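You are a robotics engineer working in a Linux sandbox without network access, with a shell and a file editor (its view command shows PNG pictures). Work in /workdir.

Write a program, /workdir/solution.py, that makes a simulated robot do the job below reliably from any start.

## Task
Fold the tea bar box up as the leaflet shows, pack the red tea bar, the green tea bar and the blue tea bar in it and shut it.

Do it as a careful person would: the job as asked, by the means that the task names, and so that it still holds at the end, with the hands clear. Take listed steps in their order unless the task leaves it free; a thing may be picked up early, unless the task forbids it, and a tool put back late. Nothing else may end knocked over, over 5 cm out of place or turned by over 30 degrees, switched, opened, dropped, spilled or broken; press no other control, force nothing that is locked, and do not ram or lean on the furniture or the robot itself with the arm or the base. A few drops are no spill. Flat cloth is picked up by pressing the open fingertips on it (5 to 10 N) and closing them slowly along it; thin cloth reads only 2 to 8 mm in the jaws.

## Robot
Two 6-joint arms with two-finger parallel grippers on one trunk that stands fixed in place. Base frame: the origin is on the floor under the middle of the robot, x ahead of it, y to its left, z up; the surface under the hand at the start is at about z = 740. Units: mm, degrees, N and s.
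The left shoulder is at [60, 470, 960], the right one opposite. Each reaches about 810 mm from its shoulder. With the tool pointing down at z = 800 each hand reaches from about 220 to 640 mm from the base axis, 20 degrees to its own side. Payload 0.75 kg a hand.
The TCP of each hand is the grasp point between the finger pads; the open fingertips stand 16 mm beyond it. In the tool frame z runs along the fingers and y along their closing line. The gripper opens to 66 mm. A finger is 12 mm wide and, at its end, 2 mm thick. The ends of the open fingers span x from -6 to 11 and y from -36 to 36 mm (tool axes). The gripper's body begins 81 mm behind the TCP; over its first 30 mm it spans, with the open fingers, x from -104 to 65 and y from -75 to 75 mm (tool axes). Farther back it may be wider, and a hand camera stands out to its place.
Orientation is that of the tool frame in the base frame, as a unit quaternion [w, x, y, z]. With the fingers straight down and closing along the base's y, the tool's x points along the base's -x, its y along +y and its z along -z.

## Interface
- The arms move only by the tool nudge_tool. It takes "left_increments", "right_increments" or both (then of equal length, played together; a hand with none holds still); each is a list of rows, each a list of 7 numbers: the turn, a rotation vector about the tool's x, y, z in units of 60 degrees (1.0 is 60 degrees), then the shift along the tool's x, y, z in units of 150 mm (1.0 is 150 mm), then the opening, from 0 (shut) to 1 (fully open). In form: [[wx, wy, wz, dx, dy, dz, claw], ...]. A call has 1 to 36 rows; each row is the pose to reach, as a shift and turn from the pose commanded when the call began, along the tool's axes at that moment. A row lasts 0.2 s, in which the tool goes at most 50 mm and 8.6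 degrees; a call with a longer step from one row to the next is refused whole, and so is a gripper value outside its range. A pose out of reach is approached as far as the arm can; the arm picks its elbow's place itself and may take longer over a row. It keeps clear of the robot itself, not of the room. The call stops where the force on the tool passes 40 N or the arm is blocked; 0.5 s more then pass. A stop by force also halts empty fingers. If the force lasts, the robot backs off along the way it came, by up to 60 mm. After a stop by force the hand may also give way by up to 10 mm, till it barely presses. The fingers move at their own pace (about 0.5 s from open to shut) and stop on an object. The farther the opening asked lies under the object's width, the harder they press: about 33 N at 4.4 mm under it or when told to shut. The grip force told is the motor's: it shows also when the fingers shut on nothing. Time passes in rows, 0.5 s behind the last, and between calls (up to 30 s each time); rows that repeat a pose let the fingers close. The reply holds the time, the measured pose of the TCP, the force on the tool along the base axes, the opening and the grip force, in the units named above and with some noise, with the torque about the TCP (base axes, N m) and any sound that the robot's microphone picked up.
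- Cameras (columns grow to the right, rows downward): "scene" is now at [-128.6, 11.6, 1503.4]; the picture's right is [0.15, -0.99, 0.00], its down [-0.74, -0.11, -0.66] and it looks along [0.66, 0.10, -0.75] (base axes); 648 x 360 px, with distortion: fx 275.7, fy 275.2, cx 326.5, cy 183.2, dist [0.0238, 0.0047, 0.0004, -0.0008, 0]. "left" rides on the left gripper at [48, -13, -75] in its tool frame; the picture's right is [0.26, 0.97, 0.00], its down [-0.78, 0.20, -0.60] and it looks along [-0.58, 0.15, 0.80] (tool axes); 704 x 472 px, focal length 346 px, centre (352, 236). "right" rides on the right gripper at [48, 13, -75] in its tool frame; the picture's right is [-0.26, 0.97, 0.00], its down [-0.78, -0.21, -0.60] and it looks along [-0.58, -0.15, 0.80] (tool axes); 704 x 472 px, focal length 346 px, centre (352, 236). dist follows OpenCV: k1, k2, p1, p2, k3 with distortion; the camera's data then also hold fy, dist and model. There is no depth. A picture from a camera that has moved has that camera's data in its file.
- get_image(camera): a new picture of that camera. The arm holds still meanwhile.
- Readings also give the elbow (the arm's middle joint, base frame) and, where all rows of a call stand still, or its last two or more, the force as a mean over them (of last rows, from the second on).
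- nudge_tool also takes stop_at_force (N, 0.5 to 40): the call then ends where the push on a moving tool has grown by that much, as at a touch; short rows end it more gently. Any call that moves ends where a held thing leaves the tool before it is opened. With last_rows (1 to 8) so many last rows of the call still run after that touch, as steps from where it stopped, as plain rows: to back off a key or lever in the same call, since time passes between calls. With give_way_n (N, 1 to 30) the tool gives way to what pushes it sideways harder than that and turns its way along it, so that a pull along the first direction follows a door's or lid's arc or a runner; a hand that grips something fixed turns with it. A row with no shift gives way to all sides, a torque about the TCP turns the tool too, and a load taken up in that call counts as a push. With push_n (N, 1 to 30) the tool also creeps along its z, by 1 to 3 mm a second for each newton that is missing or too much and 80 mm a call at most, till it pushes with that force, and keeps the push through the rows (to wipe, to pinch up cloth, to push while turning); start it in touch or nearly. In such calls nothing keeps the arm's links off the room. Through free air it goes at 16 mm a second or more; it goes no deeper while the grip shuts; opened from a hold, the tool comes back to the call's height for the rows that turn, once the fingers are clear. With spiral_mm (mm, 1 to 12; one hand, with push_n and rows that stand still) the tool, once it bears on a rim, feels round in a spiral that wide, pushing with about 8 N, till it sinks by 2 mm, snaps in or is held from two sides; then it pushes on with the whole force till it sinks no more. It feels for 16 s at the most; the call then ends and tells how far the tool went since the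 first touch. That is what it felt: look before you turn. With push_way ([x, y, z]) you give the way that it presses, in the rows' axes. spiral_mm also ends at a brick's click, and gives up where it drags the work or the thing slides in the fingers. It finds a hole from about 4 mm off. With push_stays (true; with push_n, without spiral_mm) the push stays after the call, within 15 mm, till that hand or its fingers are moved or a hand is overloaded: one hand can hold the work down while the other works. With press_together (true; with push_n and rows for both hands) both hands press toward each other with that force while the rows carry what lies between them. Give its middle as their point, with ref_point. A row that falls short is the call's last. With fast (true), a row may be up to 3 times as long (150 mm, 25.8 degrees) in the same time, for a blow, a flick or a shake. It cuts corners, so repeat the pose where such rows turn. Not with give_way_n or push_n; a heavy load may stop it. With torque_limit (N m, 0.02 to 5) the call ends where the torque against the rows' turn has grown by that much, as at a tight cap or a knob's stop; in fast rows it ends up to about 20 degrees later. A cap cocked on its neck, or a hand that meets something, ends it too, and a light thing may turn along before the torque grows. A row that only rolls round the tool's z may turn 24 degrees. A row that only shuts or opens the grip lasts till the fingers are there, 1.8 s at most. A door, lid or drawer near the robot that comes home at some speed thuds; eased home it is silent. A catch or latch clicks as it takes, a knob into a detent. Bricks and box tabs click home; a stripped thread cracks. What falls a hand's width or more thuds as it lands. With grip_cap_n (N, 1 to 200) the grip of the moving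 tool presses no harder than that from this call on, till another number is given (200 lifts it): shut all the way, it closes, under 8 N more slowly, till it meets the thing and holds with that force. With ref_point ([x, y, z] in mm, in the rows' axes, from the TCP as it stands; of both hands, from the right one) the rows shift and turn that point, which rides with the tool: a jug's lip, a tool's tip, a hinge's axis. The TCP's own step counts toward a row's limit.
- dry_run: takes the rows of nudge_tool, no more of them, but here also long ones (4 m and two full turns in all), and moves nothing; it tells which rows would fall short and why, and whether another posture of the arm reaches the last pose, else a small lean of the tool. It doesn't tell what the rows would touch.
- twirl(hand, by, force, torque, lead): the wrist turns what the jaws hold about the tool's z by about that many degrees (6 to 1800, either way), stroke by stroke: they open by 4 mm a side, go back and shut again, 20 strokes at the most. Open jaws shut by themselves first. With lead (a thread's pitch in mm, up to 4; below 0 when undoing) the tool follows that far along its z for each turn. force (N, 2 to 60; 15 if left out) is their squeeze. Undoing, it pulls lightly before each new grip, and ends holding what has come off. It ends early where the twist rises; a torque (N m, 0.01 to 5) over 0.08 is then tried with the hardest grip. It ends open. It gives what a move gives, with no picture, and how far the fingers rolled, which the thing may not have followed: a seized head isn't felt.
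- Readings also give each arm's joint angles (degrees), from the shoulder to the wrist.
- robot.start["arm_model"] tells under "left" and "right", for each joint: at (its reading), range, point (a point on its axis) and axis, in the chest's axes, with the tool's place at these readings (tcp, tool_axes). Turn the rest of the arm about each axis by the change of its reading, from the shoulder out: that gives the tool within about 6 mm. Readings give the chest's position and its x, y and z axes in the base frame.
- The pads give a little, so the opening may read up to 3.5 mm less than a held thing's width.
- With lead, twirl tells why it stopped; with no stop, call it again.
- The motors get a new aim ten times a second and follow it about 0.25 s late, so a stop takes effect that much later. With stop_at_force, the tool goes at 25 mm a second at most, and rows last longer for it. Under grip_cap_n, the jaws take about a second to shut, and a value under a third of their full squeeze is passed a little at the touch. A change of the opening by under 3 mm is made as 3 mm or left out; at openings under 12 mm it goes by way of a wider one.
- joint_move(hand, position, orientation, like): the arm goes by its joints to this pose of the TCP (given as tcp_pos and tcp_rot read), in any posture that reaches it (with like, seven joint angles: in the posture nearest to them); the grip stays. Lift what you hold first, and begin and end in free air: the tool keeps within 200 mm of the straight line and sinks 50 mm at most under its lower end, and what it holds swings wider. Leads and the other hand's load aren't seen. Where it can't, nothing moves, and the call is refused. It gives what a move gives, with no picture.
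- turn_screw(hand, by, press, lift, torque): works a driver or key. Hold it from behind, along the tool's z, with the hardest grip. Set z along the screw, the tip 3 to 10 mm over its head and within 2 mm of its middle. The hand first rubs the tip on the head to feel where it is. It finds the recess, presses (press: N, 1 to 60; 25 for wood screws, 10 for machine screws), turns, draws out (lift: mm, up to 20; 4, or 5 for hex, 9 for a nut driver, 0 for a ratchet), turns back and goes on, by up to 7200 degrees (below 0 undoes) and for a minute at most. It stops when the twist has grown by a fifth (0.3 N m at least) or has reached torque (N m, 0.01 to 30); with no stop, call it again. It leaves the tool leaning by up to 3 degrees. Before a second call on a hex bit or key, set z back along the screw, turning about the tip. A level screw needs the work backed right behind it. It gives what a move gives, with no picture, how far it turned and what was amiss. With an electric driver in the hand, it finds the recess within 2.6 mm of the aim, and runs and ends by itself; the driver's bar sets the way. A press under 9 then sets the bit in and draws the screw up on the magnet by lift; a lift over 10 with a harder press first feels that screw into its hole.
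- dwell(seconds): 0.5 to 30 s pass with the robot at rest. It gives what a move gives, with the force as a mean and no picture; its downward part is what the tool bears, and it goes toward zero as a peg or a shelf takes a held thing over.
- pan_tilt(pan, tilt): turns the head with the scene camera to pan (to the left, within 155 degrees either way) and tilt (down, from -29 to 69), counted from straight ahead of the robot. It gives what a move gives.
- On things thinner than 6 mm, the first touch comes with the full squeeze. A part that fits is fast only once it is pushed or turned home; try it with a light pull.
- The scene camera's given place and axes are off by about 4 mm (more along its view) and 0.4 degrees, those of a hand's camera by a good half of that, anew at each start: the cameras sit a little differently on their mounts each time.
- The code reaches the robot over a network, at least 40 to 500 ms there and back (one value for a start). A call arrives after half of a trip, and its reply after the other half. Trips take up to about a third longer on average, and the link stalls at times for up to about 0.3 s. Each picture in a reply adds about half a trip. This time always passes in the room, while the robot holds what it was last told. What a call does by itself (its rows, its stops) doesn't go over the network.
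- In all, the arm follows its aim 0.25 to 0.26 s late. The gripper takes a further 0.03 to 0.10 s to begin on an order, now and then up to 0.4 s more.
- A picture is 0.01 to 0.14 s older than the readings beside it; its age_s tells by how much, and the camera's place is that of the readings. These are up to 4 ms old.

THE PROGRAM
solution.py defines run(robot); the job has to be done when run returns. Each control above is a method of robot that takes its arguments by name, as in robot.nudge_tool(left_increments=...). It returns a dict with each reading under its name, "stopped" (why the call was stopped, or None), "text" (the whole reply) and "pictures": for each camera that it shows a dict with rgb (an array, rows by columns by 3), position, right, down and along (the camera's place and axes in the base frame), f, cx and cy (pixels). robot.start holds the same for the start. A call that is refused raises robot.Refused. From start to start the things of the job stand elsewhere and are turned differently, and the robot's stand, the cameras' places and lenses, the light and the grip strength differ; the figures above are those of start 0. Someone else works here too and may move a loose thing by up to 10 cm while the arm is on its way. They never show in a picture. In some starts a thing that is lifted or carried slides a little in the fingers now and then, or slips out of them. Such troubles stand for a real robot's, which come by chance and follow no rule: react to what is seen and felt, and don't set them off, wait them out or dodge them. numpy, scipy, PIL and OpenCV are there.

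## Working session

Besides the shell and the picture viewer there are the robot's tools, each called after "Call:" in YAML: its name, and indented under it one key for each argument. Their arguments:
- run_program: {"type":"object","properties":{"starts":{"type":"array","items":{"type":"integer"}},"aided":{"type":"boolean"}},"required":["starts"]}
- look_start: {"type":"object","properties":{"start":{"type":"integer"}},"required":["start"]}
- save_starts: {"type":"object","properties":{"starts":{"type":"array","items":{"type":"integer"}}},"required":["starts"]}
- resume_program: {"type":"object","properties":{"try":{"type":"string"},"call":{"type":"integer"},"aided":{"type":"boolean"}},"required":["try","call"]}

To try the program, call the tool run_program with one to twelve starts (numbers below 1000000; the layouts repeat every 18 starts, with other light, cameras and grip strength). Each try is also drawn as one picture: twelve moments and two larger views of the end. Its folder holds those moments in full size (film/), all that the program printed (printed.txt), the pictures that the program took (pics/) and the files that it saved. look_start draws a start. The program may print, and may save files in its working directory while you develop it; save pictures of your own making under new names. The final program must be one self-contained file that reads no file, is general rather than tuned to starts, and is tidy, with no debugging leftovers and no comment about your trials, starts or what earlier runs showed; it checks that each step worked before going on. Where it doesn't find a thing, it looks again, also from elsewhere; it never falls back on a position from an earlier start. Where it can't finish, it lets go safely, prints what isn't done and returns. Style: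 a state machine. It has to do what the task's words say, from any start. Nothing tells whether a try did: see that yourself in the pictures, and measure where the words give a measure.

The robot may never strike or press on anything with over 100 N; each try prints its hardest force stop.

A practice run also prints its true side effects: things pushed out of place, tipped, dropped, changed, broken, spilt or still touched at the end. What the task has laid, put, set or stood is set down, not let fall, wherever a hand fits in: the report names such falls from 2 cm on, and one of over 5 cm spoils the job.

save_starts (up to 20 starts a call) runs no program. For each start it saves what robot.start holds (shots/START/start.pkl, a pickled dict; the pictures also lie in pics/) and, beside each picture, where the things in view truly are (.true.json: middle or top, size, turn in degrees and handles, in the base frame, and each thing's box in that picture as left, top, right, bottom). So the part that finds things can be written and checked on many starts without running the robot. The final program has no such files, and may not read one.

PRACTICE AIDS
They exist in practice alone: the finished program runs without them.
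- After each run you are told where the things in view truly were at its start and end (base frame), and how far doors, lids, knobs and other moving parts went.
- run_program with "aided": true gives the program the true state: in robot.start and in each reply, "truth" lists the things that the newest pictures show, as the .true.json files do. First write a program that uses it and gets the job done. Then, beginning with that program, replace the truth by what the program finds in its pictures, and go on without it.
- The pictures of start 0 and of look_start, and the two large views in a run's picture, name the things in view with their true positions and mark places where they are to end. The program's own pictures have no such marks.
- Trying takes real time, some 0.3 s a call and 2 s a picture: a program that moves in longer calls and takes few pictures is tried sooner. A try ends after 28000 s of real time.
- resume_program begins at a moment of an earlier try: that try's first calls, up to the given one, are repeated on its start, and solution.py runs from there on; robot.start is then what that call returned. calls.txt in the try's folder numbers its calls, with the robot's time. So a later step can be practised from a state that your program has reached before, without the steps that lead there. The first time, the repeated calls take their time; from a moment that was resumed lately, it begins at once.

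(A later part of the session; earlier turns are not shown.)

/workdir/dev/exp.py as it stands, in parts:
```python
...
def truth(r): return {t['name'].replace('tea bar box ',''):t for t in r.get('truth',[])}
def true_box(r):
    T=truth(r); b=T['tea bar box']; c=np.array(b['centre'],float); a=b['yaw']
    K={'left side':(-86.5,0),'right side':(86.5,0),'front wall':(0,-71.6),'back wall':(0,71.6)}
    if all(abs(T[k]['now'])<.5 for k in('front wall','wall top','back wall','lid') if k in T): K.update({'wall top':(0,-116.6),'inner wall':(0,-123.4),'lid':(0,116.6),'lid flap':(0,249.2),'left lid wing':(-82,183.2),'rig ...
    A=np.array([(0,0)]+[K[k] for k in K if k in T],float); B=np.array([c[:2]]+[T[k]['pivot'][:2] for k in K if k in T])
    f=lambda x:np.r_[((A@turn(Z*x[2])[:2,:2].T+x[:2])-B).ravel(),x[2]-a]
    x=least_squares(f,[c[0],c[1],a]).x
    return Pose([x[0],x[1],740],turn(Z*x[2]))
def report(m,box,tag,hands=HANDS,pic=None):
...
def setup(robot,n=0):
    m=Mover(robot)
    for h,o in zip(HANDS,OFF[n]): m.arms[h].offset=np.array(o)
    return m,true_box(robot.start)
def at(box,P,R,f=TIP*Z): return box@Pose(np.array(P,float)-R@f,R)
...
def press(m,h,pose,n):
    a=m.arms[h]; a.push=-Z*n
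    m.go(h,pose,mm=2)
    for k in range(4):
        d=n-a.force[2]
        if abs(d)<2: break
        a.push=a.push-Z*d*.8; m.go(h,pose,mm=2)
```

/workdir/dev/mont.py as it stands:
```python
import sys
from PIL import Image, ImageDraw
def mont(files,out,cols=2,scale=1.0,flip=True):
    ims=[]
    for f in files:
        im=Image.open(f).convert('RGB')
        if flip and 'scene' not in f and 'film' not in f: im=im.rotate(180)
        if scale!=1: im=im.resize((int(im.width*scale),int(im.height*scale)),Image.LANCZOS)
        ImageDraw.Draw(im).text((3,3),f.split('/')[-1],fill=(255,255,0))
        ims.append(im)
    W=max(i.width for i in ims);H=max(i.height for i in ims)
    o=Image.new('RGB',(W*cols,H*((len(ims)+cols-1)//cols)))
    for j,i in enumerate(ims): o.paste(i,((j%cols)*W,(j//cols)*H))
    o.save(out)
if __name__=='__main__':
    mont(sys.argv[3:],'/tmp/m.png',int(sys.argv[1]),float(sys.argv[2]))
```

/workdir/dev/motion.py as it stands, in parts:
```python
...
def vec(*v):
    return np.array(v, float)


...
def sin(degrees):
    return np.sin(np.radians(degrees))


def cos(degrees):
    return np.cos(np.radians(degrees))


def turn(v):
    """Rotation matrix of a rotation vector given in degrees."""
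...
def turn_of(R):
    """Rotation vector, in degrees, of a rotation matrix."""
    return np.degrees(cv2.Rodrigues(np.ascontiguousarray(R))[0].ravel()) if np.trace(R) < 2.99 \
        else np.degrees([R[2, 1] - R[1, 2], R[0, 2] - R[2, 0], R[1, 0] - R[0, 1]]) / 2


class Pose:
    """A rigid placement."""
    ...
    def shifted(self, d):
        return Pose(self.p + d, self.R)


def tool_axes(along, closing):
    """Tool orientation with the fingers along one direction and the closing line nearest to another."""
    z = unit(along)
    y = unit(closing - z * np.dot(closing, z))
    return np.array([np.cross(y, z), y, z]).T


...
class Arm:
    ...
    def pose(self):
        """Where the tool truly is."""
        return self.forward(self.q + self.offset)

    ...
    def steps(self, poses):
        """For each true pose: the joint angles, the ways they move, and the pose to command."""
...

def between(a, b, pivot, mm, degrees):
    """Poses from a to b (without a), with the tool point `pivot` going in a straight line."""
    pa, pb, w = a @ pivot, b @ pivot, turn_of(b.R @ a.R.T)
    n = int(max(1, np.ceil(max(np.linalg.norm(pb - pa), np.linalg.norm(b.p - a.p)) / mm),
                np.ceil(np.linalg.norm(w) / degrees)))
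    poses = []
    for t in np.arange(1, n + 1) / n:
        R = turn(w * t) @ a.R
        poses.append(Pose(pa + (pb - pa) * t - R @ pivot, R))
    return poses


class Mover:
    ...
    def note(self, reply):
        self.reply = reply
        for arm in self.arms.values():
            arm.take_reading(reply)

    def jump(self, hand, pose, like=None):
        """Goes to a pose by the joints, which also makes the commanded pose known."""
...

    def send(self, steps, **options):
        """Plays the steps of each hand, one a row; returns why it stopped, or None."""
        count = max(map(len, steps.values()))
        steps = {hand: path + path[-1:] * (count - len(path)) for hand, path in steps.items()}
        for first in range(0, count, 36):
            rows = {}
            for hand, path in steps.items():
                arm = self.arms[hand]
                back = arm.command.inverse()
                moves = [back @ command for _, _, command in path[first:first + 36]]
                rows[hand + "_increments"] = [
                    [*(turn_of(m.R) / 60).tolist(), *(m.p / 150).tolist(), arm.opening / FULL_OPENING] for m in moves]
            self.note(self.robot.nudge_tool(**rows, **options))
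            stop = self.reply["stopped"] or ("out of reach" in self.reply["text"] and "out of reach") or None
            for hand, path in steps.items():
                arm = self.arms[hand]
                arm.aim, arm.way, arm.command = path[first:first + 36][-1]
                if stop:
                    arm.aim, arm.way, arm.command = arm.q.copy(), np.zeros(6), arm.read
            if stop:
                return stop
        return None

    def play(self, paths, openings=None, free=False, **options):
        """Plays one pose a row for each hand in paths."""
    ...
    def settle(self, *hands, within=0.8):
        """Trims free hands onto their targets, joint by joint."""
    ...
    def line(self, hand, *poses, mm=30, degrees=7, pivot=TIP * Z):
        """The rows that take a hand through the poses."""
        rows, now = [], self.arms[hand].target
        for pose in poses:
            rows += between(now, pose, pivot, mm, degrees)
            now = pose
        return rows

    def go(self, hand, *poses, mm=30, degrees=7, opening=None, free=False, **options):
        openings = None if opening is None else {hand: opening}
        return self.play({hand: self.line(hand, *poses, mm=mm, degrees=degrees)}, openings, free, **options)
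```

```bash
cd /workdir; ls runs/012_start0/pics runs/012_start0/film; python3 dev/mont.py 2 1 runs/012_start0/pics/*left.png
```

```text
runs/012_start0/film:
00_0s.png
01_4s.png
02_4s.png
03_9s.png
04_9s.png
05_17s.png
06_17s.png
07_25s.png
08_25s.png
09_25s.png
10_25s.png
11_25s.png

runs/012_start0/pics:
000_left.json
000_left.png
000_right.json
000_right.png
000_scene.json
000_scene.png
003_scene.json
003_scene.png
013_left.json
013_left.png
017_left.json
017_left.png
019_left.json
019_left.png
022_scene.json
022_scene.png
```

View /tmp/m.png

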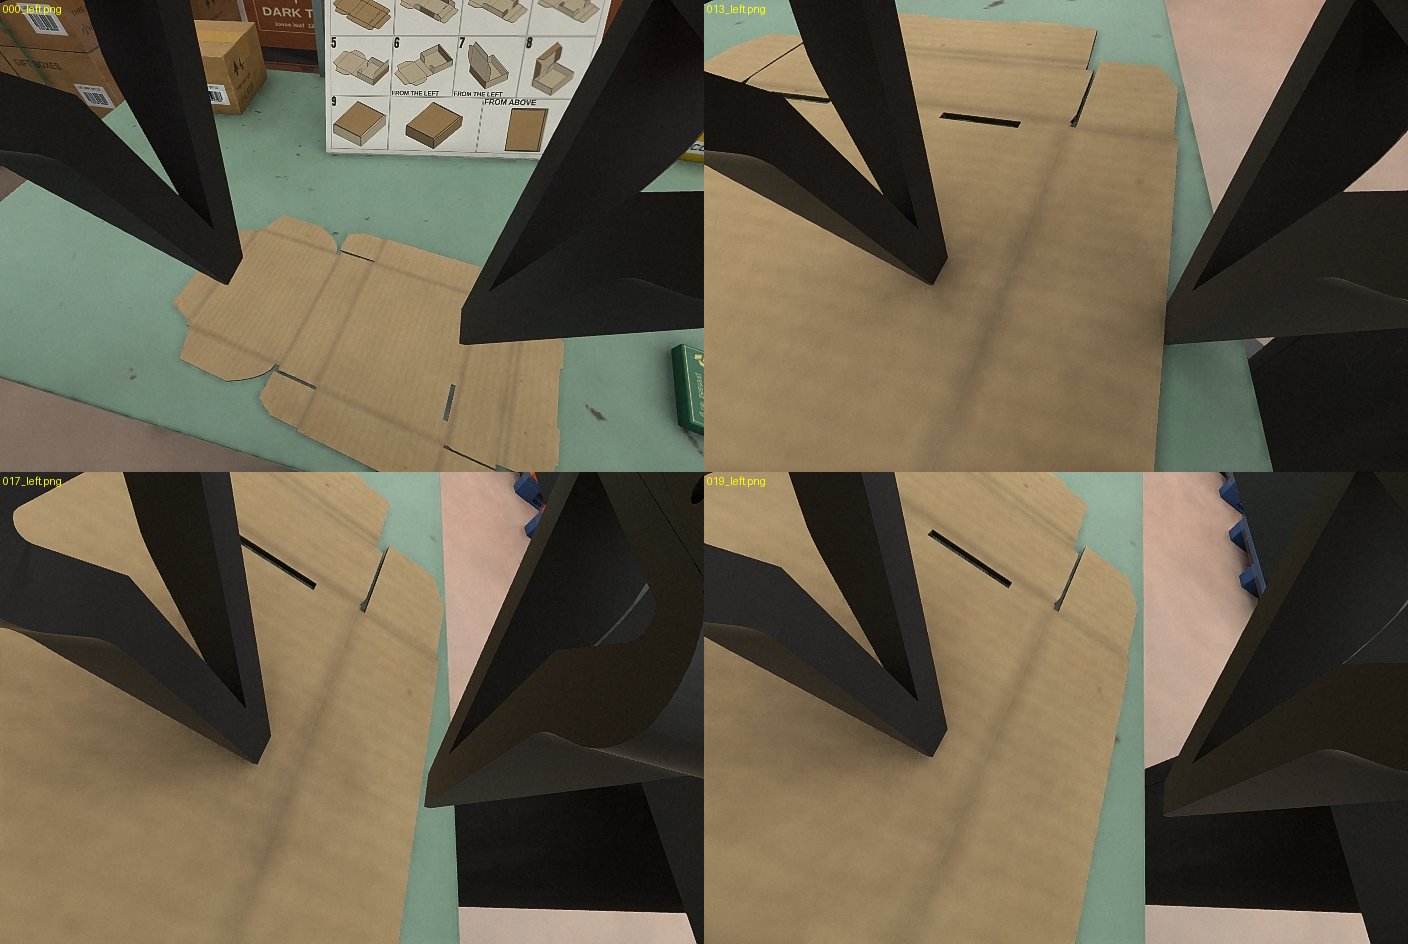

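```bash
cd /workdir; cat >> dev/exp.py <<'EOF'
def ang(m,k): 
    T=truth(m.reply); return T[k]['now'] if k in T else np.nan
def touch(m,h,pose,limit=10,step=1.5):
    a=m.arms[h]; a.push=np.zeros(3); m.go(h,pose,mm=4,free=True); m.settle(h); f0=a.force[2]
    for k in range(1,int(limit/step)+3):
        m.go(h,pose.shifted(-Z*step*k),mm=2)
        if a.force[2]-f0>2.5: break
    return pose.shifted(Z*(a.pose.p[2]-pose.p[2]))
EOF
cat > dev/e1.py <<'EOF'
def run(robot):
    m,box=setup(robot)
    L=m.arms['left']; R=m.arms['right']
    Rh=tool_axes([0.15,sin(30),-cos(30)],X)
    m.jump('right',at(box,[0,-40,80],Rh)); m.go('right',at(box,[0,-40,14],Rh),opening=0,free=True)
    got=touch(m,'right',at(box,[0,-40,9],Rh)); press(m,'right',got,15); report(m,box,'hold',['right'],pic='scene')
    def fin(x,z,tilt,w=50):
        Rr=tool_axes([-sin(tilt),0,-cos(tilt)],X); return at(box,[x,30,z],Rr,vec(0,-w/2,16))
    m.jump('left',fin(-134,60,-10)); L.opening=50
    for tilt,pre,P in ((-10,6,6),(-10,10,10),(-20,8,8)):
        box=true_box(m.reply) if abs(ang(m,'left side'))<1 else box
        m.go('left',fin(-134,25,tilt),free=True); m.go('left',fin(-134,12,tilt),free=True)
        got=touch(m,'left',fin(-134,6,tilt)); z0=got.p[2]-fin(-134,0,tilt).p[2]
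        press(m,'left',got,P); report(m,box,f'--- {tilt} {pre} {P} z0 {z0:.1f}',['left'])
        m.go('left',fin(-131.5+pre,z0,tilt),mm=2); report(m,box,'pre',['left'])
        L.push=np.zeros(3)
        for a in (0,5,10,15,20,30,40,50):
            r=45-pre
            m.go('left',fin(-86.5-r*cos(a)-0*sin(a),z0+45*sin(a),tilt),mm=2); report(m,box,f'a {a}',['left'])
            if a>=15 and ang(m,'left side')<2: break
        m.go('left',fin(-150,50,tilt)); report(m,box,'off',['left'],pic='scene')
        if ang(m,'left side')>3: break
    m.note(robot.dwell(seconds=10)); report(m,box,f'wait',['left'],pic='scene')
EOF
cat dev/motion.py dev/exp.py dev/e1.py > solution.py
```

```text
(no output)
```

Call:
run_program:
  starts: [0]
  aided: true

```text
start 0: the program ran to its end; ended at 89 s after 68 calls; force stops 0; side effects: gs flat box is still touched; picture: runs/013_start0/film.png
truly, at the start (base frame, mm): tea bar box middle [400.0, 58.0, 741.0], turned -9.0 degrees; tea bar middle [568.0, -317.0, 749.0], turned 29.0 degrees; tea bar box inside top [400.0, 60.0, 743.0], turned -9.0 degrees; tea bar middle [413.0, -242.0, 749.0], turned 169.0 degrees; tea bar middle [632.0, -202.0, 749.0], turned -165.0 degrees; tea bar box inner wall middle [378.0, -86.0, 741.0], turned to 0.0 degrees (shut 90.0, open 0.0); tea bar box wall top middle [382.0, -61.0, 741.0], turned to -0.0 degrees (shut 90.0, open 0.0); tea bar box left side middle [292.0, 74.0, 741.0], turned to 0.0 degrees (shut 90.0, open 0.0); tea bar box front wall middle [386.0, -35.0, 741.0], turned to -0.0 degrees (shut 90.0, open 0.0); tea bar box right front ear middle [493.0, -54.0, 741.0], turned to -0.0 degrees (shut 90.0, open 0.0); tea bar box left back ear middle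 [306.0, 167.0, 741.0], turned to 0.0 degrees (shut 90.0, open 0.0); tea bar box left front ear middle [278.0, -21.0, 741.0], turned to -0.0 degrees (shut 90.0, open 0.0); tea bar box back wall middle [414.0, 151.0, 741.0], turned to -0.0 degrees (shut 90.0, open 0.0); tea bar box left lid wing middle [330.0, 257.0, 741.0], turned to 0.0 degrees (shut 90.0, open 0.0); tea bar box lid middle [428.0, 239.0, 741.0], turned to -0.0 degrees (shut 90.0, open 0.0); tea bar box right side middle [508.0, 42.0, 741.0], turned to 0.0 degrees (shut 90.0, open 0.0)
truly, at the end (base frame, mm): tea bar box middle [403.0, 57.0, 741.0], turned -10.0 degrees; tea bar middle [568.0, -317.0, 749.0], turned 29.0 degrees; tea bar box inside top [403.0, 59.0, 743.0], turned -10.0 degrees; tea bar middle [413.0, -242.0, 749.0], turned 169.0 degrees; tea bar middle [632.0, -202.0, 749.0], turned -165.0 degrees; tea bar box front wall middle [387.0, -36.0, 742.0], turned to 0.0 degrees (shut 90.0, open 0.0); tea bar box wall top middle [382.0, -61.0, 742.0], turned to -0.0 degrees (shut 90.0, open 0.0); tea bar box left side middle [296.0, 76.0, 742.0], turned to 1.3 degrees (shut 90.0, open 0.0); tea bar box inner wall middle [378.0, -86.0, 742.0], turned to -0.0 degrees (shut 90.0, open 0.0); tea bar box left back ear middle [312.0, 168.0, 742.0], turned to 0.0 degrees (shut 90.0, open 0.0); tea bar box left front ear middle [279.0, -20.0, 742.0], turned to 0.0 degrees (shut 90.0, open 0.0); tea bar box right front ear middle [494.0, -57.0, 742.0], turned to 0.0 degrees (shut 90.0, open 0.0); tea bar box right side middle [511.0, 38.0, 742.0], turned to 0.0 degrees (shut 90.0, open 0.0); tea bar box back wall middle [419.0, 150.0, 741.0], turned to 0.0 degrees (shut 90.0, open 0.0); tea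 bar box left lid wing middle [338.0, 257.0, 742.0], turned to 0.0 degrees (shut 90.0, open 0.0); tea bar box right back ear middle [527.0, 130.0, 742.0], turned to 0.0 degrees (shut 90.0, open 0.0)
truly, parts that move: tea bar box inner wall turns from 90 (shut) to 0 (open) degrees: 0 at the start, 0 to 0 on the way, -0 at the end; tea bar box wall top turns from 90 (shut) to 0 (open) degrees: -0 at the start, -0 to -0 on the way, -0 at the end; tea bar box left side turns from 90 (shut) to 0 (open) degrees: 0 at the start, 0 to 6.6 on the way, 1.3 at the end; tea bar box front wall turns from 90 (shut) to 0 (open) degrees: -0 at the start, -0 to -0 on the way, 0 at the end; tea bar box right front ear turns from 90 (shut) to 0 (open) degrees: -0 at the start, -0 to -0 on the way, 0 at the end; tea bar box left back ear turns from 90 (shut) to 0 (open) degrees: 0 at the start, 0 to 0 on the way, 0 at the end; tea bar box left front ear turns from 90 (shut) to 0 (open) degrees: -0 at the start, -0 to -0 on the way, 0 at the end; tea bar box back wall turns from 90 (shut) to 0 (open) degrees: -0 at the start, -0 to -0 on the way, 0 at the end
```

```bash
cd /workdir; cat runs/$(ls runs | tail -1)/log.txt
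```

```text
11 hold:  | box [-0.1 -0.1  1. ] yaw -0 tilt 0 | r tip [ -1.1 -41.    2.7] e [-1.1 -1.  -4.6] F [-1.2 -2.7 15.1] w 0.0 
24 --- -10 6 6 z0 4.1:  | box [-0.2 -0.1  1. ] yaw -0 tilt 0 | l tip [-110.4   30.9    5.4] e [-1.   0.9 -3.1] F [ 0.3 -0.2  4.4] w 49.8 
26 pre:  | box [-0.2 -0.1  1. ] yaw -0 tilt 0 | l tip [-108.4   30.4    5.3] e [-7.5  0.4 -3.2] F [-4.5  3.2  6.5] w 50.5 
27 a 0:  | box [-0.2 -0.1  1. ] yaw -0 tilt 0 | l tip [-108.    30.3    5.4] e [-7.1  0.3 -3.1] F [-5.2  3.3  0.8] w 50.5 
28 a 5: LS=2 | box [-0.2 -0.1  1. ] yaw -0 tilt 0 | l tip [-108.    29.9    7. ] e [-7.3 -0.1 -5.4] F [-3.7  1.6 -3.3] w 50.5 
30 a 10: LS=6 | box [-0.2 -0.1  1. ] yaw -0 tilt 0 | l tip [-107.9   29.3   10.8] e [-7.6 -0.7 -5.5] F [-5.2  0.4 -2.1] w 50.5 
31 a 15: LS=1 | box [-0.2 -0.1  1. ] yaw -0 tilt 0 | l tip [-99.   29.4  20.4] e [ 0.6 -0.6  0.2] F [ 0.1  0.3 -1.9] w 50.2 
32 off: LS=1 | box [-0.2 -0.1  1. ] yaw -0 tilt 0 | l tip [-126.2   31.4   52.7] e [-0.8  1.4 -1.6] F [ 1.1 -1.8 -1.5] w 50.2 
42 --- -10 10 10 z0 1.2: LS=1 | box [-0.3 -0.1  1. ] yaw -0 tilt 0 | l tip [-109.6   30.     5.2] e [-0.2 -0.  -0.3] F [ 0.2 -2.4 10.1] w 49.8 
44 pre: LS=1 | box [-0.3 -0.1  1. ] yaw -0 tilt 0 | l tip [-108.5   29.5    4.6] e [-11.7  -0.5  -0.9] F [-9.9  6.1 22.3] w 50.9 
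45 a 0: LS=1 | box [-0.3 -0.1  1. ] yaw -0 tilt 0 | l tip [-108.4   29.5    4.8] e [-11.5  -0.5  -0.7] F [-10.5   7.3  15.7] w 51.3 
47 a 5: LS=1 | box [0.7 0.  1. ] yaw -0 tilt 0 | l tip [-106.9   29.6    5.2] e [-10.2  -0.4  -4.2] F [-4.8  1.3 -1.6] w 50.9 
48 a 10: LS=3 | box [0.7 0.  1. ] yaw -0 tilt 0 | l tip [-106.7   29.7    7. ] e [-10.3  -0.3  -6.3] F [-4.7  0.5 -2.2] w 50.5 
49 a 15: LS=7 | box [1.7 0.2 1. ] yaw -0 tilt 0 | l tip [-106.1   29.9   10.5] e [-10.4  -0.1  -6.6] F [-4.9  0.7 -3.2] w 50.5 
50 a 20:  | box [ 1.8 -0.8  1. ] yaw -0 tilt 0 | l tip [-95.4  32.5  18.7] e [-0.6  2.5 -2.2] F [-0.2 -0.  -2.1] w 50.2 
52 off:  | box [ 1.8 -0.8  1. ] yaw -0 tilt 0 | l tip [-124.    28.8   51.2] e [ 1.4 -1.2 -3.1] F [ 0.9 -1.7 -0.8] w 50.2 
69 --- -20 8 8 z0 1.7:  | box [ 0.  -0.4  1. ] yaw 0 tilt 0 | l tip [-110.5   29.6   10.1] e [-0.  -0.4 -0.2] F [ 1.1 -0.6  5.5] w 49.4 
71 pre:  | box [ 0.  -0.4  1. ] yaw 0 tilt 0 | l tip [-109.9   29.1    9.8] e [-9.8 -0.9 -0.4] F [-8.7  5.1 14.4] w 50.5 
72 a 0:  | box [ 0.  -0.4  1. ] yaw 0 tilt 0 | l tip [-109.1   29.    10.1] e [-9.1 -1.  -0.2] F [-7.3  3.9  3.9] w 50.5 
73 a 5: LS=1 | box [ 0.  -0.4  1. ] yaw 0 tilt 0 | l tip [-108.5   29.4   10.9] e [-8.6 -0.6 -3.3] F [-4.4  1.2 -1.4] w 50.9 
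75 a 10: LS=1 | box [ 1.  -0.3  1. ] yaw -1 tilt 0 | l tip [-99.7  32.5  17.8] e [-0.3  2.5 -0.3] F [ 0.8 -0.7 -1.4] w 50.2 
76 a 15: LS=1 | box [ 1.  -0.3  1. ] yaw -1 tilt 0 | l tip [-99.3  32.   21. ] e [-0.6  2.  -1. ] F [ 0.3 -0.4 -1.6] w 50.2 
77 off: LS=1 | box [ 1.  -0.3  1. ] yaw -1 tilt 0 | l tip [-125.8   29.3   60.7] e [ 0.7 -0.7  2.1] F [ 0.6 -2.  -1.9] w 50.2 
88 wait: LS=1 | box [ 1.  -0.3  1. ] yaw -1 tilt 0 | l tip [-127.6   29.9   61.4] e [-1.1 -0.1  2.8] F [ 0.8 -1.8 -1.2] w 50.2 
```

```bash
cd /workdir; cat > dev/e1.py <<'EOF'
def run(robot):
    m,box=setup(robot)
    L=m.arms['left']; R=m.arms['right']
    Rh=tool_axes([0.15,sin(30),-cos(30)],X)
    m.jump('right',at(box,[112,-20,80],Rh)); m.go('right',at(box,[112,-20,14],Rh),opening=0,free=True)
    got=touch(m,'right',at(box,[112,-20,9],Rh)); press(m,'right',got,22); report(m,box,'hold',['right'],pic='scene')
    def fin(x,z,tilt,w=50):
        Rr=tool_axes([-sin(tilt),0,-cos(tilt)],X); return at(box,[x,-10,z],Rr,vec(0,-w/2,16))
    m.jump('left',fin(-134,60,-10)); L.opening=50
    tilt,pre,P=-10,7,8
    m.go('left',fin(-134,25,tilt),free=True); m.go('left',fin(-134,12,tilt),free=True)
    got=touch(m,'left',fin(-134,6,tilt)); z0=got.p[2]-fin(-134,0,tilt).p[2]
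    press(m,'left',got,P); report(m,box,f'--- {tilt} {pre} {P} z0 {z0:.1f}',['left'])
    m.go('left',fin(-131.5+pre,z0,tilt),mm=2); report(m,box,'pre',['left'])
    L.push=np.zeros(3)
    r=218-pre
    arc=lambda a:fin(86.5-r*cos(a),z0+218*sin(a),tilt)
    for a in (2,5,10,15,20,25,30,35,40,30,20,10):
        m.go('left',arc(a),mm=6); report(m,box,f'a {a}')
    m.go('left',arc(10).shifted(-X*30)); report(m,box,'off',['left'],pic='scene')
    R.push=np.zeros(3); m.go('right',at(box,[130,-20,60],Rh),mm=8);report(m,box,'off',pic='scene')
    m.note(robot.dwell(seconds=10)); report(m,box,f'wait',['left'],pic='scene')
EOF
cat dev/motion.py dev/exp.py dev/e1.py > solution.py
```

```text
(no output)
```

Call:
run_program:
  starts: [0]
  aided: true

```text
start 0: the program crashed; ended at 10 s after 9 calls; force stops 0; side effects: gs flat box right side is still touched; picture: runs/014_start0/film.png
truly, at the start (base frame, mm): tea bar box middle [400.0, 58.0, 741.0], turned -9.0 degrees; tea bar middle [568.0, -317.0, 749.0], turned 29.0 degrees; tea bar box inside top [400.0, 60.0, 743.0], turned -9.0 degrees; tea bar middle [413.0, -242.0, 749.0], turned 169.0 degrees; tea bar middle [632.0, -202.0, 749.0], turned -165.0 degrees; tea bar box inner wall middle [378.0, -86.0, 741.0], turned to 0.0 degrees (shut 90.0, open 0.0); tea bar box wall top middle [382.0, -61.0, 741.0], turned to -0.0 degrees (shut 90.0, open 0.0); tea bar box left side middle [292.0, 74.0, 741.0], turned to 0.0 degrees (shut 90.0, open 0.0); tea bar box front wall middle [386.0, -35.0, 741.0], turned to -0.0 degrees (shut 90.0, open 0.0); tea bar box right front ear middle [493.0, -54.0, 741.0], turned to -0.0 degrees (shut 90.0, open 0.0); tea bar box left back ear middle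 [306.0, 167.0, 741.0], turned to 0.0 degrees (shut 90.0, open 0.0); tea bar box left front ear middle [278.0, -21.0, 741.0], turned to -0.0 degrees (shut 90.0, open 0.0); tea bar box back wall middle [414.0, 151.0, 741.0], turned to -0.0 degrees (shut 90.0, open 0.0); tea bar box left lid wing middle [330.0, 257.0, 741.0], turned to 0.0 degrees (shut 90.0, open 0.0); tea bar box lid middle [428.0, 239.0, 741.0], turned to -0.0 degrees (shut 90.0, open 0.0); tea bar box right side middle [508.0, 42.0, 741.0], turned to 0.0 degrees (shut 90.0, open 0.0)
truly, at the end (base frame, mm): tea bar box middle [400.0, 58.0, 742.0], turned -9.0 degrees; tea bar middle [568.0, -317.0, 749.0], turned 29.0 degrees; tea bar box inside top [401.0, 60.0, 743.0], turned -9.0 degrees; tea bar middle [413.0, -242.0, 749.0], turned 169.0 degrees; tea bar middle [632.0, -202.0, 749.0], turned -165.0 degrees; tea bar box right side middle [508.0, 42.0, 741.0], turned to -0.0 degrees (shut 90.0, open 0.0); tea bar box right front ear middle [494.0, -54.0, 742.0], turned to 0.0 degrees (shut 90.0, open 0.0); tea bar box right back ear middle [522.0, 135.0, 742.0], turned to 0.0 degrees (shut 90.0, open 0.0); tea bar box front wall middle [386.0, -35.0, 742.0], turned to 0.0 degrees (shut 90.0, open 0.0); tea bar box wall top middle [382.0, -61.0, 742.0], turned to -0.0 degrees (shut 90.0, open 0.0); tea bar box inner wall middle [379.0, -86.0, 742.0], turned to -0.0 degrees (shut 90.0, open 0.0); tea bar box back wall middle [414.0, 151.0, 742.0], turned to -0.0 degrees (shut 90.0, open 0.0); tea bar box right lid wing middle [526.0, 227.0, 741.0], turned to 0.0 degrees (shut 90.0, open 0.0); tea bar box left side middle [292.0, 74.0, 742.0], turned to -0.0 degrees (shut 90.0, open 0.0); tea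 bar box left front ear middle [278.0, -21.0, 742.0], turned to 0.0 degrees (shut 90.0, open 0.0); tea bar box lid middle [428.0, 239.0, 741.0], turned to 0.0 degrees (shut 90.0, open 0.0)
truly, parts that move: tea bar box inner wall turns from 90 (shut) to 0 (open) degrees: 0 at the start, 0 to 0 on the way, -0 at the end; tea bar box wall top turns from 90 (shut) to 0 (open) degrees: -0 at the start, -0 to -0 on the way, -0 at the end; tea bar box left side turns from 90 (shut) to 0 (open) degrees: 0 at the start, 0 to 0 on the way, -0 at the end; tea bar box front wall turns from 90 (shut) to 0 (open) degrees: -0 at the start, -0 to -0 on the way, 0 at the end; tea bar box right front ear turns from 90 (shut) to 0 (open) degrees: -0 at the start, -0 to -0 on the way, 0 at the end; tea bar box left back ear turns from 90 (shut) to 0 (open) degrees: 0 at the start, 0 to 0 on the way, 0 at the end; tea bar box left front ear turns from 90 (shut) to 0 (open) degrees: -0 at the start, -0 to -0 on the way, 0 at the end; tea bar box back wall turns from 90 (shut) to 0 (open) degrees: -0 at the start, -0 to -0 on the way, -0 at the end
Traceback (most recent call last):
  File "solution.py", line 361, in run
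    got=touch(m,'right',at(box,[112,-20,9],Rh)); press(m,'right',got,22); report(m,box,'hold',['right'],pic='scene')
                                                 ~~~~~^^^^^^^^^^^^^^^^^^
  File "solution.py", line 343, in press
    m.go(h,pose,mm=2)
    ~~~~^^^^^^^^^^^^^
  File "solution.py", line 296, in go
    return self.play({hand: self.line(hand, *poses, mm=mm, degrees=degrees)}, openings, free, **options)
           ~~~~~~~~~^^^^^^^^^^^^^^^^^^^^^^^^^^^^^^^^^^^^^^^^^^^^^^^^^^^^^^^^^^^^^^^^^^^^^^^^^^^^^^^^^^^^
  File "solution.py", line 262, in play
    stop = self.send({hand: self.arms[hand].steps(poses) for hand, poses in paths.items()}, **options)
  File "solution.py", line 246, in send
    self.note(self.robot.nudge_tool(**rows, **options))
              ~~~~~~~~~~~~~~~~~~~~~^^^^^^^^^^^^^^^^^^^
Refused: row 1 steps farther than a row can; nothing moved
```

```bash
cd /workdir; cat runs/$(ls runs | tail -1)/log.txt
```

```text
(no output)
```

```bash
cd /workdir; python3 - <<'EOF'
s=open('dev/motion.py').read()
s=s.replace('''        steps = {hand: path + path[-1:] * (count - len(path)) for hand, path in steps.items()}
        for first in range(0, count, 36):''','''        steps = self.within_limits({hand: path + path[-1:] * (count - len(path)) for hand, path in steps.items()})
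        for first in range(0, max(map(len, steps.values())), 36):''')
s=s.replace('''    def send(self, steps, **options):''','''    def within_limits(self, steps):
        """Splits the steps that are too long for one row."""
        fine = {hand: [] for hand in steps}
        last = {hand: self.arms[hand].command for hand in steps}
        for row in zip(*steps.values()):
            row = dict(zip(steps, row))
            parts = max(len(between(last[hand], row[hand][2], 0 * Z, 47, 8.2)) for hand in row)
            for hand, (q, way, command) in row.items():
                fine[hand] += [(q, way, blend(last[hand], command, k / parts)) for k in range(1, parts + 1)]
                last[hand] = command
        return fine

    def send(self, steps, **options):''')
s=s.replace('''def between(a, b, pivot, mm, degrees):
    """Poses from a to b (without a), with the tool point `pivot` going in a straight line."""
    pa, pb, w = a @ pivot, b @ pivot, turn_of(b.R @ a.R.T)
    n = int(max(1, np.ceil(max(np.linalg.norm(pb - pa), np.linalg.norm(b.p - a.p)) / mm),
                np.ceil(np.linalg.norm(w) / degrees)))
    poses = []
    for t in np.arange(1, n + 1) / n:
        R = turn(w * t) @ a.R
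        poses.append(Pose(pa + (pb - pa) * t - R @ pivot, R))
    return poses
''','''def blend(a, b, t, pivot=0 * Z):
    """The pose at the share t of the way from a to b, with the tool point `pivot` going in a straight line."""
    R = turn(turn_of(b.R @ a.R.T) * t) @ a.R
    return Pose((a @ pivot) * (1 - t) + (b @ pivot) * t - R @ pivot, R)


def between(a, b, pivot, mm, degrees):
    """Evenly spaced poses from a to b, without a."""
    way = max(np.linalg.norm(b @ pivot - a @ pivot), np.linalg.norm(b.p - a.p))
    n = int(max(1, np.ceil(way / mm), np.ceil(np.linalg.norm(turn_of(b.R @ a.R.T)) / degrees)))
    return [blend(a, b, k / n, pivot) for k in range(1, n + 1)]
''')
open('dev/motion.py','w').write(s)
EOF
cat dev/motion.py dev/exp.py dev/e1.py > solution.py
```

```text
(no output)
```

Call:
run_program:
  starts: [0]
  aided: true

```text
start 0: the program ran to its end; ended at 66 s after 42 calls; force stops 0; side effects: none; picture: runs/015_start0/film.png
truly, at the start (base frame, mm): tea bar box middle [400.0, 58.0, 741.0], turned -9.0 degrees; tea bar middle [568.0, -317.0, 749.0], turned 29.0 degrees; tea bar box inside top [400.0, 60.0, 743.0], turned -9.0 degrees; tea bar middle [413.0, -242.0, 749.0], turned 169.0 degrees; tea bar middle [632.0, -202.0, 749.0], turned -165.0 degrees; tea bar box inner wall middle [378.0, -86.0, 741.0], turned to 0.0 degrees (shut 90.0, open 0.0); tea bar box wall top middle [382.0, -61.0, 741.0], turned to -0.0 degrees (shut 90.0, open 0.0); tea bar box left side middle [292.0, 74.0, 741.0], turned to 0.0 degrees (shut 90.0, open 0.0); tea bar box front wall middle [386.0, -35.0, 741.0], turned to -0.0 degrees (shut 90.0, open 0.0); tea bar box right front ear middle [493.0, -54.0, 741.0], turned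 to -0.0 degrees (shut 90.0, open 0.0); tea bar box left back ear middle [306.0, 167.0, 741.0], turned to 0.0 degrees (shut 90.0, open 0.0); tea bar box left front ear middle [278.0, -21.0, 741.0], turned to -0.0 degrees (shut 90.0, open 0.0); tea bar box back wall middle [414.0, 151.0, 741.0], turned to -0.0 degrees (shut 90.0, open 0.0); tea bar box left lid wing middle [330.0, 257.0, 741.0], turned to 0.0 degrees (shut 90.0, open 0.0); tea bar box lid middle [428.0, 239.0, 741.0], turned to -0.0 degrees (shut 90.0, open 0.0); tea bar box right side middle [508.0, 42.0, 741.0], turned to 0.0 degrees (shut 90.0, open 0.0)
truly, at the end (base frame, mm): tea bar box middle [400.0, 58.0, 742.0], turned -8.0 degrees; tea bar middle [568.0, -317.0, 749.0], turned 29.0 degrees; tea bar box inside top [401.0, 59.0, 743.0], turned -8.0 degrees; tea bar middle [413.0, -242.0, 749.0], turned 169.0 degrees; tea bar middle [632.0, -202.0, 749.0], turned -165.0 degrees; tea bar box left side middle [292.0, 73.0, 742.0], turned to 0.8 degrees (shut 90.0, open 0.0); tea bar box right side middle [508.0, 42.0, 741.0], turned to -0.0 degrees (shut 90.0, open 0.0); tea bar box left front ear middle [279.0, -22.0, 742.0], turned to -0.0 degrees (shut 90.0, open 0.0); tea bar box right front ear middle [494.0, -54.0, 742.0], turned to 0.2 degrees (shut 90.0, open 0.0); tea bar box left back ear middle [306.0, 166.0, 742.0], turned to 0.0 degrees (shut 90.0, open 0.0); tea bar box right back ear middle [522.0, 135.0, 742.0], turned to 0.1 degrees (shut 90.0, open 0.0); tea bar box front wall middle [387.0, -36.0, 742.0], turned to 0.5 degrees (shut 90.0, open 0.0); tea bar box wall top middle [383.0, -61.0, 742.0], turned to -0.0 degrees (shut 90.0, open 0.0); tea bar box back wall middle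 [414.0, 151.0, 742.0], turned to 0.0 degrees (shut 90.0, open 0.0); tea bar box inner wall middle [379.0, -86.0, 742.0], turned to -0.0 degrees (shut 90.0, open 0.0); tea bar box left lid wing middle [329.0, 256.0, 742.0], turned to -0.0 degrees (shut 90.0, open 0.0)
truly, parts that move: tea bar box inner wall turns from 90 (shut) to 0 (open) degrees: 0 at the start, 0 to 0 on the way, -0 at the end; tea bar box wall top turns from 90 (shut) to 0 (open) degrees: -0 at the start, -0 to -0 on the way, -0 at the end; tea bar box left side turns from 90 (shut) to 0 (open) degrees: 0 at the start, 0 to 1.9 on the way, 0.8 at the end; tea bar box front wall turns from 90 (shut) to 0 (open) degrees: -0 at the start, -0 to 1.3 on the way, 0.5 at the end; tea bar box right front ear turns from 90 (shut) to 0 (open) degrees: -0 at the start, -0 to 0.2 on the way, 0.2 at the end; tea bar box left back ear turns from 90 (shut) to 0 (open) degrees: 0 at the start, 0 to 0 on the way, 0 at the end; tea bar box left front ear turns from 90 (shut) to 0 (open) degrees: -0 at the start, -0 to -0 on the way, -0 at the end; tea bar box back wall turns from 90 (shut) to 0 (open) degrees: -0 at the start, -0 to 2.5 on the way, 0 at the end
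```

```bash
cd /workdir; cat runs/$(ls runs | tail -1)/log.txt
```

```text
16 hold:  | box [-0.1 -0.1  2. ] yaw -0 tilt 0 | r tip [112.9 -19.4   2.2] e [ 0.9  0.6 -0.6] F [-1.8 -1.8 21.9] w 0.0 
27 --- -10 7 8 z0 1.2:  | box [-0.1 -0.1  2. ] yaw -0 tilt 0 | l tip [-110.4   -9.2    5.5] e [-1.   0.8 -0.1] F [-0.7  2.8  9.7] w 49.8 
29 pre:  | box [-0.1 -0.1  2. ] yaw -0 tilt 0 | l tip [-107.8  -10.7    5.4] e [-7.9 -0.7 -0.2] F [-8.5  7.4 12.1] w 50.5 
30 a 2: RS=1 | box [-0.1 -0.1  3. ] yaw 1 tilt 1 | l tip [-107.4  -11.2    9. ] e [-7.6 -1.2 -4.2] F [-6.2  1.1 -2.1] w 50.9 | r tip [113.2 -19.5   2.2] e [ 1.2  0.5 -0.6] F [ 0.8 -0.3 21.6] w 0.0 
32 a 5: LS=0 RS=4 FW=1 BW=1 | box [0.9 0.1 7. ] yaw 1 tilt 4 | l tip [-107.   -11.5   20.8] e [-7.9 -1.5 -3.7] F [-4.4  0.3 -2.2] w 50.5 | r tip [113.3 -19.5   2.2] e [ 1.3  0.5 -0.6] F [ 1.  -0.3 21.5] w 0.0 
34 a 10: LS=2 RS=8 FW=1 BW=2 | box [ 0.9  0.1 14. ] yaw 1 tilt 9 | l tip [-105.   -11.4   39.3] e [-8.3 -1.4 -4.2] F [-4.   0.3 -1.4] w 50.5 | r tip [113.3 -19.5   2.2] e [ 1.3  0.5 -0.6] F [-0.3 -0.9 22.9] w 0.0 
35 a 15: LS=1 FW=0 | box [-0.1 -0.1  2. ] yaw 1 tilt 0 | l tip [-93.1 -11.8  62.7] e [-0.4 -1.8  0.7] F [-0.3  0.4 -1.9] w 50.2 | r tip [113.4 -19.5   2.2] e [ 1.4  0.5 -0.6] F [-1.3 -2.4 22.9] w 0.0 
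37 a 20: LS=1 FW=0 RW=1 | box [-0.1 -0.1  2. ] yaw 1 tilt 0 | l tip [-87.5 -10.   79.6] e [-0.4  0.  -0.5] F [-0.6 -0.6 -1.4] w 50.2 | r tip [113.4 -19.5   2.2] e [ 1.4  0.5 -0.6] F [-0.7 -0.4 21.6] w 0.0 
39 a 25: LS=1 FW=0 RW=1 | box [-0.1 -0.1  2. ] yaw 1 tilt 0 | l tip [-81.2 -11.8  97.7] e [-1.1 -1.8  0. ] F [-0.6 -0.3 -2.1] w 50.2 | r tip [113.4 -19.5   2.2] e [ 1.4  0.5 -0.6] F [-1.  -1.3 22.5] w 0.0 
40 a 30: LS=1 FW=0 RW=1 | box [-0.1 -0.1  2. ] yaw 1 tilt 0 | l tip [-72.5 -10.3 114.1] e [-0.9 -0.3 -0.4] F [-0.4  0.  -1.3] w 50.2 | r tip [113.4 -19.5   2.2] e [ 1.4  0.5 -0.6] F [ 0.  -1.4 22.1] w 0.0 
42 a 35: LS=1 FW=0 RW=1 | box [-0.1 -0.1  2. ] yaw 1 tilt 0 | l tip [-61.9 -10.4 129.5] e [-0.2 -0.4 -1.1] F [ 0.  -0.1 -1.7] w 50.2 | r tip [113.4 -19.5   2.2] e [ 1.4  0.5 -0.6] F [-0.9 -0.5 22.4] w 0.0 
44 a 40: LS=1 FW=0 RW=1 | box [-0.1 -0.1  2. ] yaw 1 tilt 0 | l tip [-50.8 -11.1 145.2] e [-0.3 -1.1 -0.5] F [-2.2  2.2 -0.2] w 50.2 | r tip [113.4 -19.5   2.2] e [ 1.4  0.5 -0.6] F [-0.9 -1.  22.2] w 0.0 
46 a 30: LS=1 FW=0 RW=1 | box [-0.1 -0.1  2. ] yaw 1 tilt 0 | l tip [-72.   -8.6 113.4] e [-0.4  1.4 -1.2] F [-0.   0.3  1.1] w 50.2 | r tip [113.4 -19.5   2.2] e [ 1.4  0.5 -0.6] F [-0.5 -0.8 22.2] w 0.0 
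48 a 20: LS=1 FW=0 | box [-0.1 -0.1  2. ] yaw 1 tilt 0 | l tip [-87.2  -8.6  78.5] e [-0.   1.4 -1.6] F [ 0.4 -0.   0.9] w 50.2 | r tip [113.4 -19.5   2.2] e [ 1.4  0.5 -0.6] F [-0.3 -1.1 22.1] w 0.0 
51 a 10: LS=1 FW=0 | box [-0.1 -0.1  2. ] yaw 1 tilt 0 | l tip [-94.5  -9.2  41.5] e [ 2.2  0.8 -1.9] F [ 0.1  0.2 -0.2] w 50.2 | r tip [113.4 -19.5   2.2] e [ 1.4  0.5 -0.6] F [-1.  -0.7 21.7] w 0.0 
52 off: LS=1 FW=0 | box [-0.1 -0.1  2. ] yaw 1 tilt 0 | l tip [-127.2  -15.9   41.1] e [-0.9 -1.3 -2.3] F [ 0.2 -2.1 -1.1] w 50.2 
55 off: LS=1 FW=0 | box [-0.1 -0.1  2. ] yaw 1 tilt 0 | l tip [-127.4  -15.5   41.5] e [-1.  -0.9 -1.9] F [ 1.1 -1.  -1. ] w 50.2 | r tip [128.1 -19.3  58.6] e [-1.9  0.7 -1.4] F [ 0.1  0.3 -1.2] w 0.0 
66 wait: LS=1 FW=0 | box [-0.1 -0.1  2. ] yaw 1 tilt 0 | l tip [-127.4  -15.2   42.3] e [-1.1 -0.6 -1.1] F [ 0.3 -1.3 -0.8] w 50.2 
```

```bash
cd /workdir; cat > dev/e1.py <<'EOF'
def run(robot):
    m,box=setup(robot)
    L=m.arms['left']; R=m.arms['right']
    Rh=tool_axes([0.15,sin(30),-cos(30)],X)
    m.jump('right',at(box,[112,-20,80],Rh)); m.go('right',at(box,[112,-20,14],Rh),opening=0,free=True)
    got=touch(m,'right',at(box,[112,-20,9],Rh)); press(m,'right',got,22); report(m,box,'hold',['right'],pic='scene')
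    def fin(x,z,tilt,w=50):
        Rr=tool_axes([-sin(tilt),0,-cos(tilt)],X); return at(box,[x,-10,z],Rr,vec(0,-w/2,16))
    m.jump('left',fin(-134,60,-10)); L.opening=50
    for tilt,pre,P in ((-10,7,8),(0,10,8),(-25,8,12)):
        tilt=min(tilt,-4)
        m.go('left',fin(-134,25,tilt),free=True); m.go('left',fin(-134,12,tilt),free=True)
        got=touch(m,'left',fin(-134,6,tilt)); z0=got.p[2]-fin(-134,0,tilt).p[2]
        press(m,'left',got,P); report(m,box,f'--- {tilt} {pre} {P} z0 {z0:.1f}',['left'])
        m.go('left',fin(-131.5+pre,z0,tilt),mm=2); report(m,box,'pre',['left'],pic='left')
        L.push=np.zeros(3)
        r=218-pre
        arc=lambda a:fin(86.5-r*cos(a),z0+218*sin(a),tilt)
        m.play({'left':[arc(a) for a in (2,6,12,20,28,35,40)]}); report(m,box,'up',['left'])
        report(m,box,'up',['left'],pic='left scene')
        m.play({'left':[arc(a) for a in (35,28,20,15,10)]}); report(m,box,'down',['left'])
        m.go('left',arc(10).shifted(-X*30)); report(m,box,'off',['left'],pic='scene')
        if ang(m,'right side')>3: break
    R.push=np.zeros(3); m.go('right',at(box,[130,-20,60],Rh),mm=8);report(m,box,'off',pic='scene')
    m.note(robot.dwell(seconds=10)); report(m,box,f'wait',['left'],pic='scene')
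EOF
cat dev/motion.py dev/exp.py dev/e1.py > solution.py
```

```text
(no output)
```

Call:
run_program:
  starts: [0]
  aided: true

```text
start 0: the program ran to its end; ended at 72 s after 56 calls; force stops 0; side effects: none; picture: runs/016_start0/film.png
truly, at the start (base frame, mm): tea bar box middle [400.0, 58.0, 741.0], turned -9.0 degrees; tea bar middle [568.0, -317.0, 749.0], turned 29.0 degrees; tea bar box inside top [400.0, 60.0, 743.0], turned -9.0 degrees; tea bar middle [413.0, -242.0, 749.0], turned 169.0 degrees; tea bar middle [632.0, -202.0, 749.0], turned -165.0 degrees; tea bar box inner wall middle [378.0, -86.0, 741.0], turned to 0.0 degrees (shut 90.0, open 0.0); tea bar box wall top middle [382.0, -61.0, 741.0], turned to -0.0 degrees (shut 90.0, open 0.0); tea bar box left side middle [292.0, 74.0, 741.0], turned to 0.0 degrees (shut 90.0, open 0.0); tea bar box front wall middle [386.0, -35.0, 741.0], turned to -0.0 degrees (shut 90.0, open 0.0); tea bar box right front ear middle [493.0, -54.0, 741.0], turned to -0.0 degrees (shut 90.0, open 0.0); tea bar box left back ear middle [306.0, 167.0, 741.0], turned to 0.0 degrees (shut 90.0, open 0.0); tea bar box left front ear middle [278.0, -21.0, 741.0], turned to -0.0 degrees (shut 90.0, open 0.0); tea bar box back wall middle [414.0, 151.0, 741.0], turned to -0.0 degrees (shut 90.0, open 0.0); tea bar box left lid wing middle [330.0, 257.0, 741.0], turned to 0.0 degrees (shut 90.0, open 0.0); tea bar box lid middle [428.0, 239.0, 741.0], turned to -0.0 degrees (shut 90.0, open 0.0); tea bar box right side middle [508.0, 42.0, 741.0], turned to 0.0 degrees (shut 90.0, open 0.0)
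truly, at the end (base frame, mm): tea bar box middle [400.0, 53.0, 742.0], turned -6.0 degrees; tea bar middle [568.0, -317.0, 749.0], turned 29.0 degrees; tea bar box inside top [401.0, 55.0, 743.0], turned -6.0 degrees; tea bar middle [413.0, -242.0, 749.0], turned 169.0 degrees; tea bar middle [632.0, -202.0, 749.0], turned -165.0 degrees; tea bar box left side middle [292.0, 64.0, 742.0], turned to 1.3 degrees (shut 90.0, open 0.0); tea bar box right side middle [508.0, 41.0, 746.0], turned to 11.6 degrees (shut 90.0, open 0.0); tea bar box right front ear middle [498.0, -55.0, 746.0], turned to 0.3 degrees (shut 90.0, open 0.0); tea bar box left front ear middle [282.0, -32.0, 742.0], turned to -0.0 degrees (shut 90.0, open 0.0); tea bar box left back ear middle [302.0, 158.0, 742.0], turned to -0.0 degrees (shut 90.0, open 0.0); tea bar box right back ear middle [518.0, 135.0, 746.0], turned to 0.1 degrees (shut 90.0, open 0.0); tea bar box front wall middle [390.0, -41.0, 742.0], turned to 1.0 degrees (shut 90.0, open 0.0); tea bar box back wall middle [410.0, 147.0, 742.0], turned to -0.0 degrees (shut 90.0, open 0.0); tea bar box wall top middle [388.0, -67.0, 742.0], turned to -0.0 degrees (shut 90.0, open 0.0); tea bar box inner wall middle [385.0, -92.0, 743.0], turned to -0.0 degrees (shut 90.0, open 0.0); tea bar box left lid wing middle [322.0, 248.0, 742.0], turned to 0.1 degrees (shut 90.0, open 0.0)
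truly, parts that move: tea bar box inner wall turns from 90 (shut) to 0 (open) degrees: 0 at the start, 0 to 0 on the way, -0 at the end; tea bar box wall top turns from 90 (shut) to 0 (open) degrees: -0 at the start, -0 to -0 on the way, -0 at the end; tea bar box left side turns from 90 (shut) to 0 (open) degrees: 0 at the start, 0 to 6.2 on the way, 1.3 at the end; tea bar box front wall turns from 90 (shut) to 0 (open) degrees: -0 at the start, -0 to 2.3 on the way, 1 at the end; tea bar box right front ear turns from 90 (shut) to 0 (open) degrees: -0 at the start, -0 to 0.3 on the way, 0.3 at the end; tea bar box left back ear turns from 90 (shut) to 0 (open) degrees: 0 at the start, -0.2 to 0 on the way, -0 at the end; tea bar box left front ear turns from 90 (shut) to 0 (open) degrees: -0 at the start, -0 to -0 on the way, -0 at the end; tea bar box back wall turns from 90 (shut) to 0 (open) degrees: -0 at the start, -0 to 11.1 on the way, -0 at the end
```

```bash
cd /workdir; cat runs/$(ls runs | tail -1)/log.txt
```

```text
16 hold:  | box [-0.1 -0.1  2. ] yaw -0 tilt 0 | r tip [113.8 -18.9   2.1] e [ 1.8  1.1 -0.6] F [ 3.   6.7 20.5] w 0.0 
28 --- -10 7 8 z0 1.3:  | box [-0.1 -0.1  2. ] yaw -0 tilt 0 | l tip [-108.5  -10.8    5.6] e [ 0.9 -0.8 -0.1] F [-0.8  0.6  9.9] w 49.8 
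30 pre:  | box [-0.1 -0.1  2. ] yaw -0 tilt 0 | l tip [-108.2  -10.9    5.3] e [-8.3 -0.9 -0.3] F [-7.2  3.8 13.9] w 50.5 
33 up: LS=1 RW=1 | box [-0.1 -0.1  2. ] yaw 1 tilt 0 | l tip [-51.1 -10.6 144.1] e [-0.6 -0.6 -1.7] F [-2.2  2.1 -0.5] w 50.2 
33 up: LS=1 RW=1 | box [-0.1 -0.1  2. ] yaw 1 tilt 0 | l tip [-51.1 -10.6 144.1] e [-0.6 -0.6 -1.7] F [-2.2  2.1 -0.5] w 50.2 
35 down: LS=1 | box [-0.1 -0.1  2. ] yaw 1 tilt 0 | l tip [-94.6  -9.   43.9] e [2.1 1.  0.4] F [-0.4 -0.2  0.5] w 50.2 
36 off: LS=1 | box [-0.1 -0.1  2. ] yaw 1 tilt 0 | l tip [-126.5  -18.6   44.1] e [-0.2 -4.   0.6] F [ 1.6 -2.  -0.9] w 50.2 
50 --- -4 10 8 z0 1.9:  | box [-0.1 -0.1  2. ] yaw 1 tilt 0 | l tip [-108.8  -10.7    2.7] e [ 0.3 -0.7 -0.9] F [-0.6  0.7  7.1] w 49.8 
52 pre:  | box [ 0.1 -1.   1. ] yaw 1 tilt 0 | l tip [-107.9  -11.4    2.4] e [-11.3  -1.4  -1.3] F [-10.3   8.2  12. ] w 50.5 
54 up: LS=6 RS=38 FW=1 BW=11 | box [18.9 -5.2 55. ] yaw 3 tilt 38 | l tip [-58.3 -18.  141.2] e [-10.4  -8.   -2.6] F [-8.2  3.7  3.3] w 50.9 
54 up: LS=6 RS=38 FW=1 BW=11 | box [18.9 -5.2 55. ] yaw 3 tilt 38 | l tip [-58.3 -18.  141.2] e [-10.4  -8.   -2.6] F [-8.2  3.7  3.3] w 50.9 
57 down: LS=2 RS=10 FW=2 BW=2 | box [ 1.7 -4.8 17. ] yaw 2 tilt 10 | l tip [-103.7  -18.7   43.7] e [-10.3  -8.7   2.2] F [-4.  -2.7  1.5] w 50.5 
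58 off: LS=1 RS=9 FW=2 BW=2 RW=2 | box [ 0.7 -5.  15. ] yaw 2 tilt 9 | l tip [-123.6  -15.5   41.3] e [-0.5 -0.9 -0.1] F [ 1.6 -2.7 -1. ] w 50.2 
61 off: LS=1 RS=12 FW=1 RW=1 | box [ 0.7 -5.   2. ] yaw 3 tilt 0 | l tip [-124.1  -15.4   41.7] e [-1.  -0.8  0.3] F [ 1.6 -1.8 -1.9] w 50.2 | r tip [130.3 -20.7  58.6] e [ 0.3 -0.7 -1.4] F [-0.3  0.4 -1.5] w 0.0 
72 wait: LS=1 RS=12 FW=1 RW=1 | box [ 0.7 -5.   2. ] yaw 3 tilt 0 | l tip [-124.2  -15.3   42.5] e [-1.2 -0.7  1.1] F [ 1.3 -1.5 -1.6] w 50.2 
```

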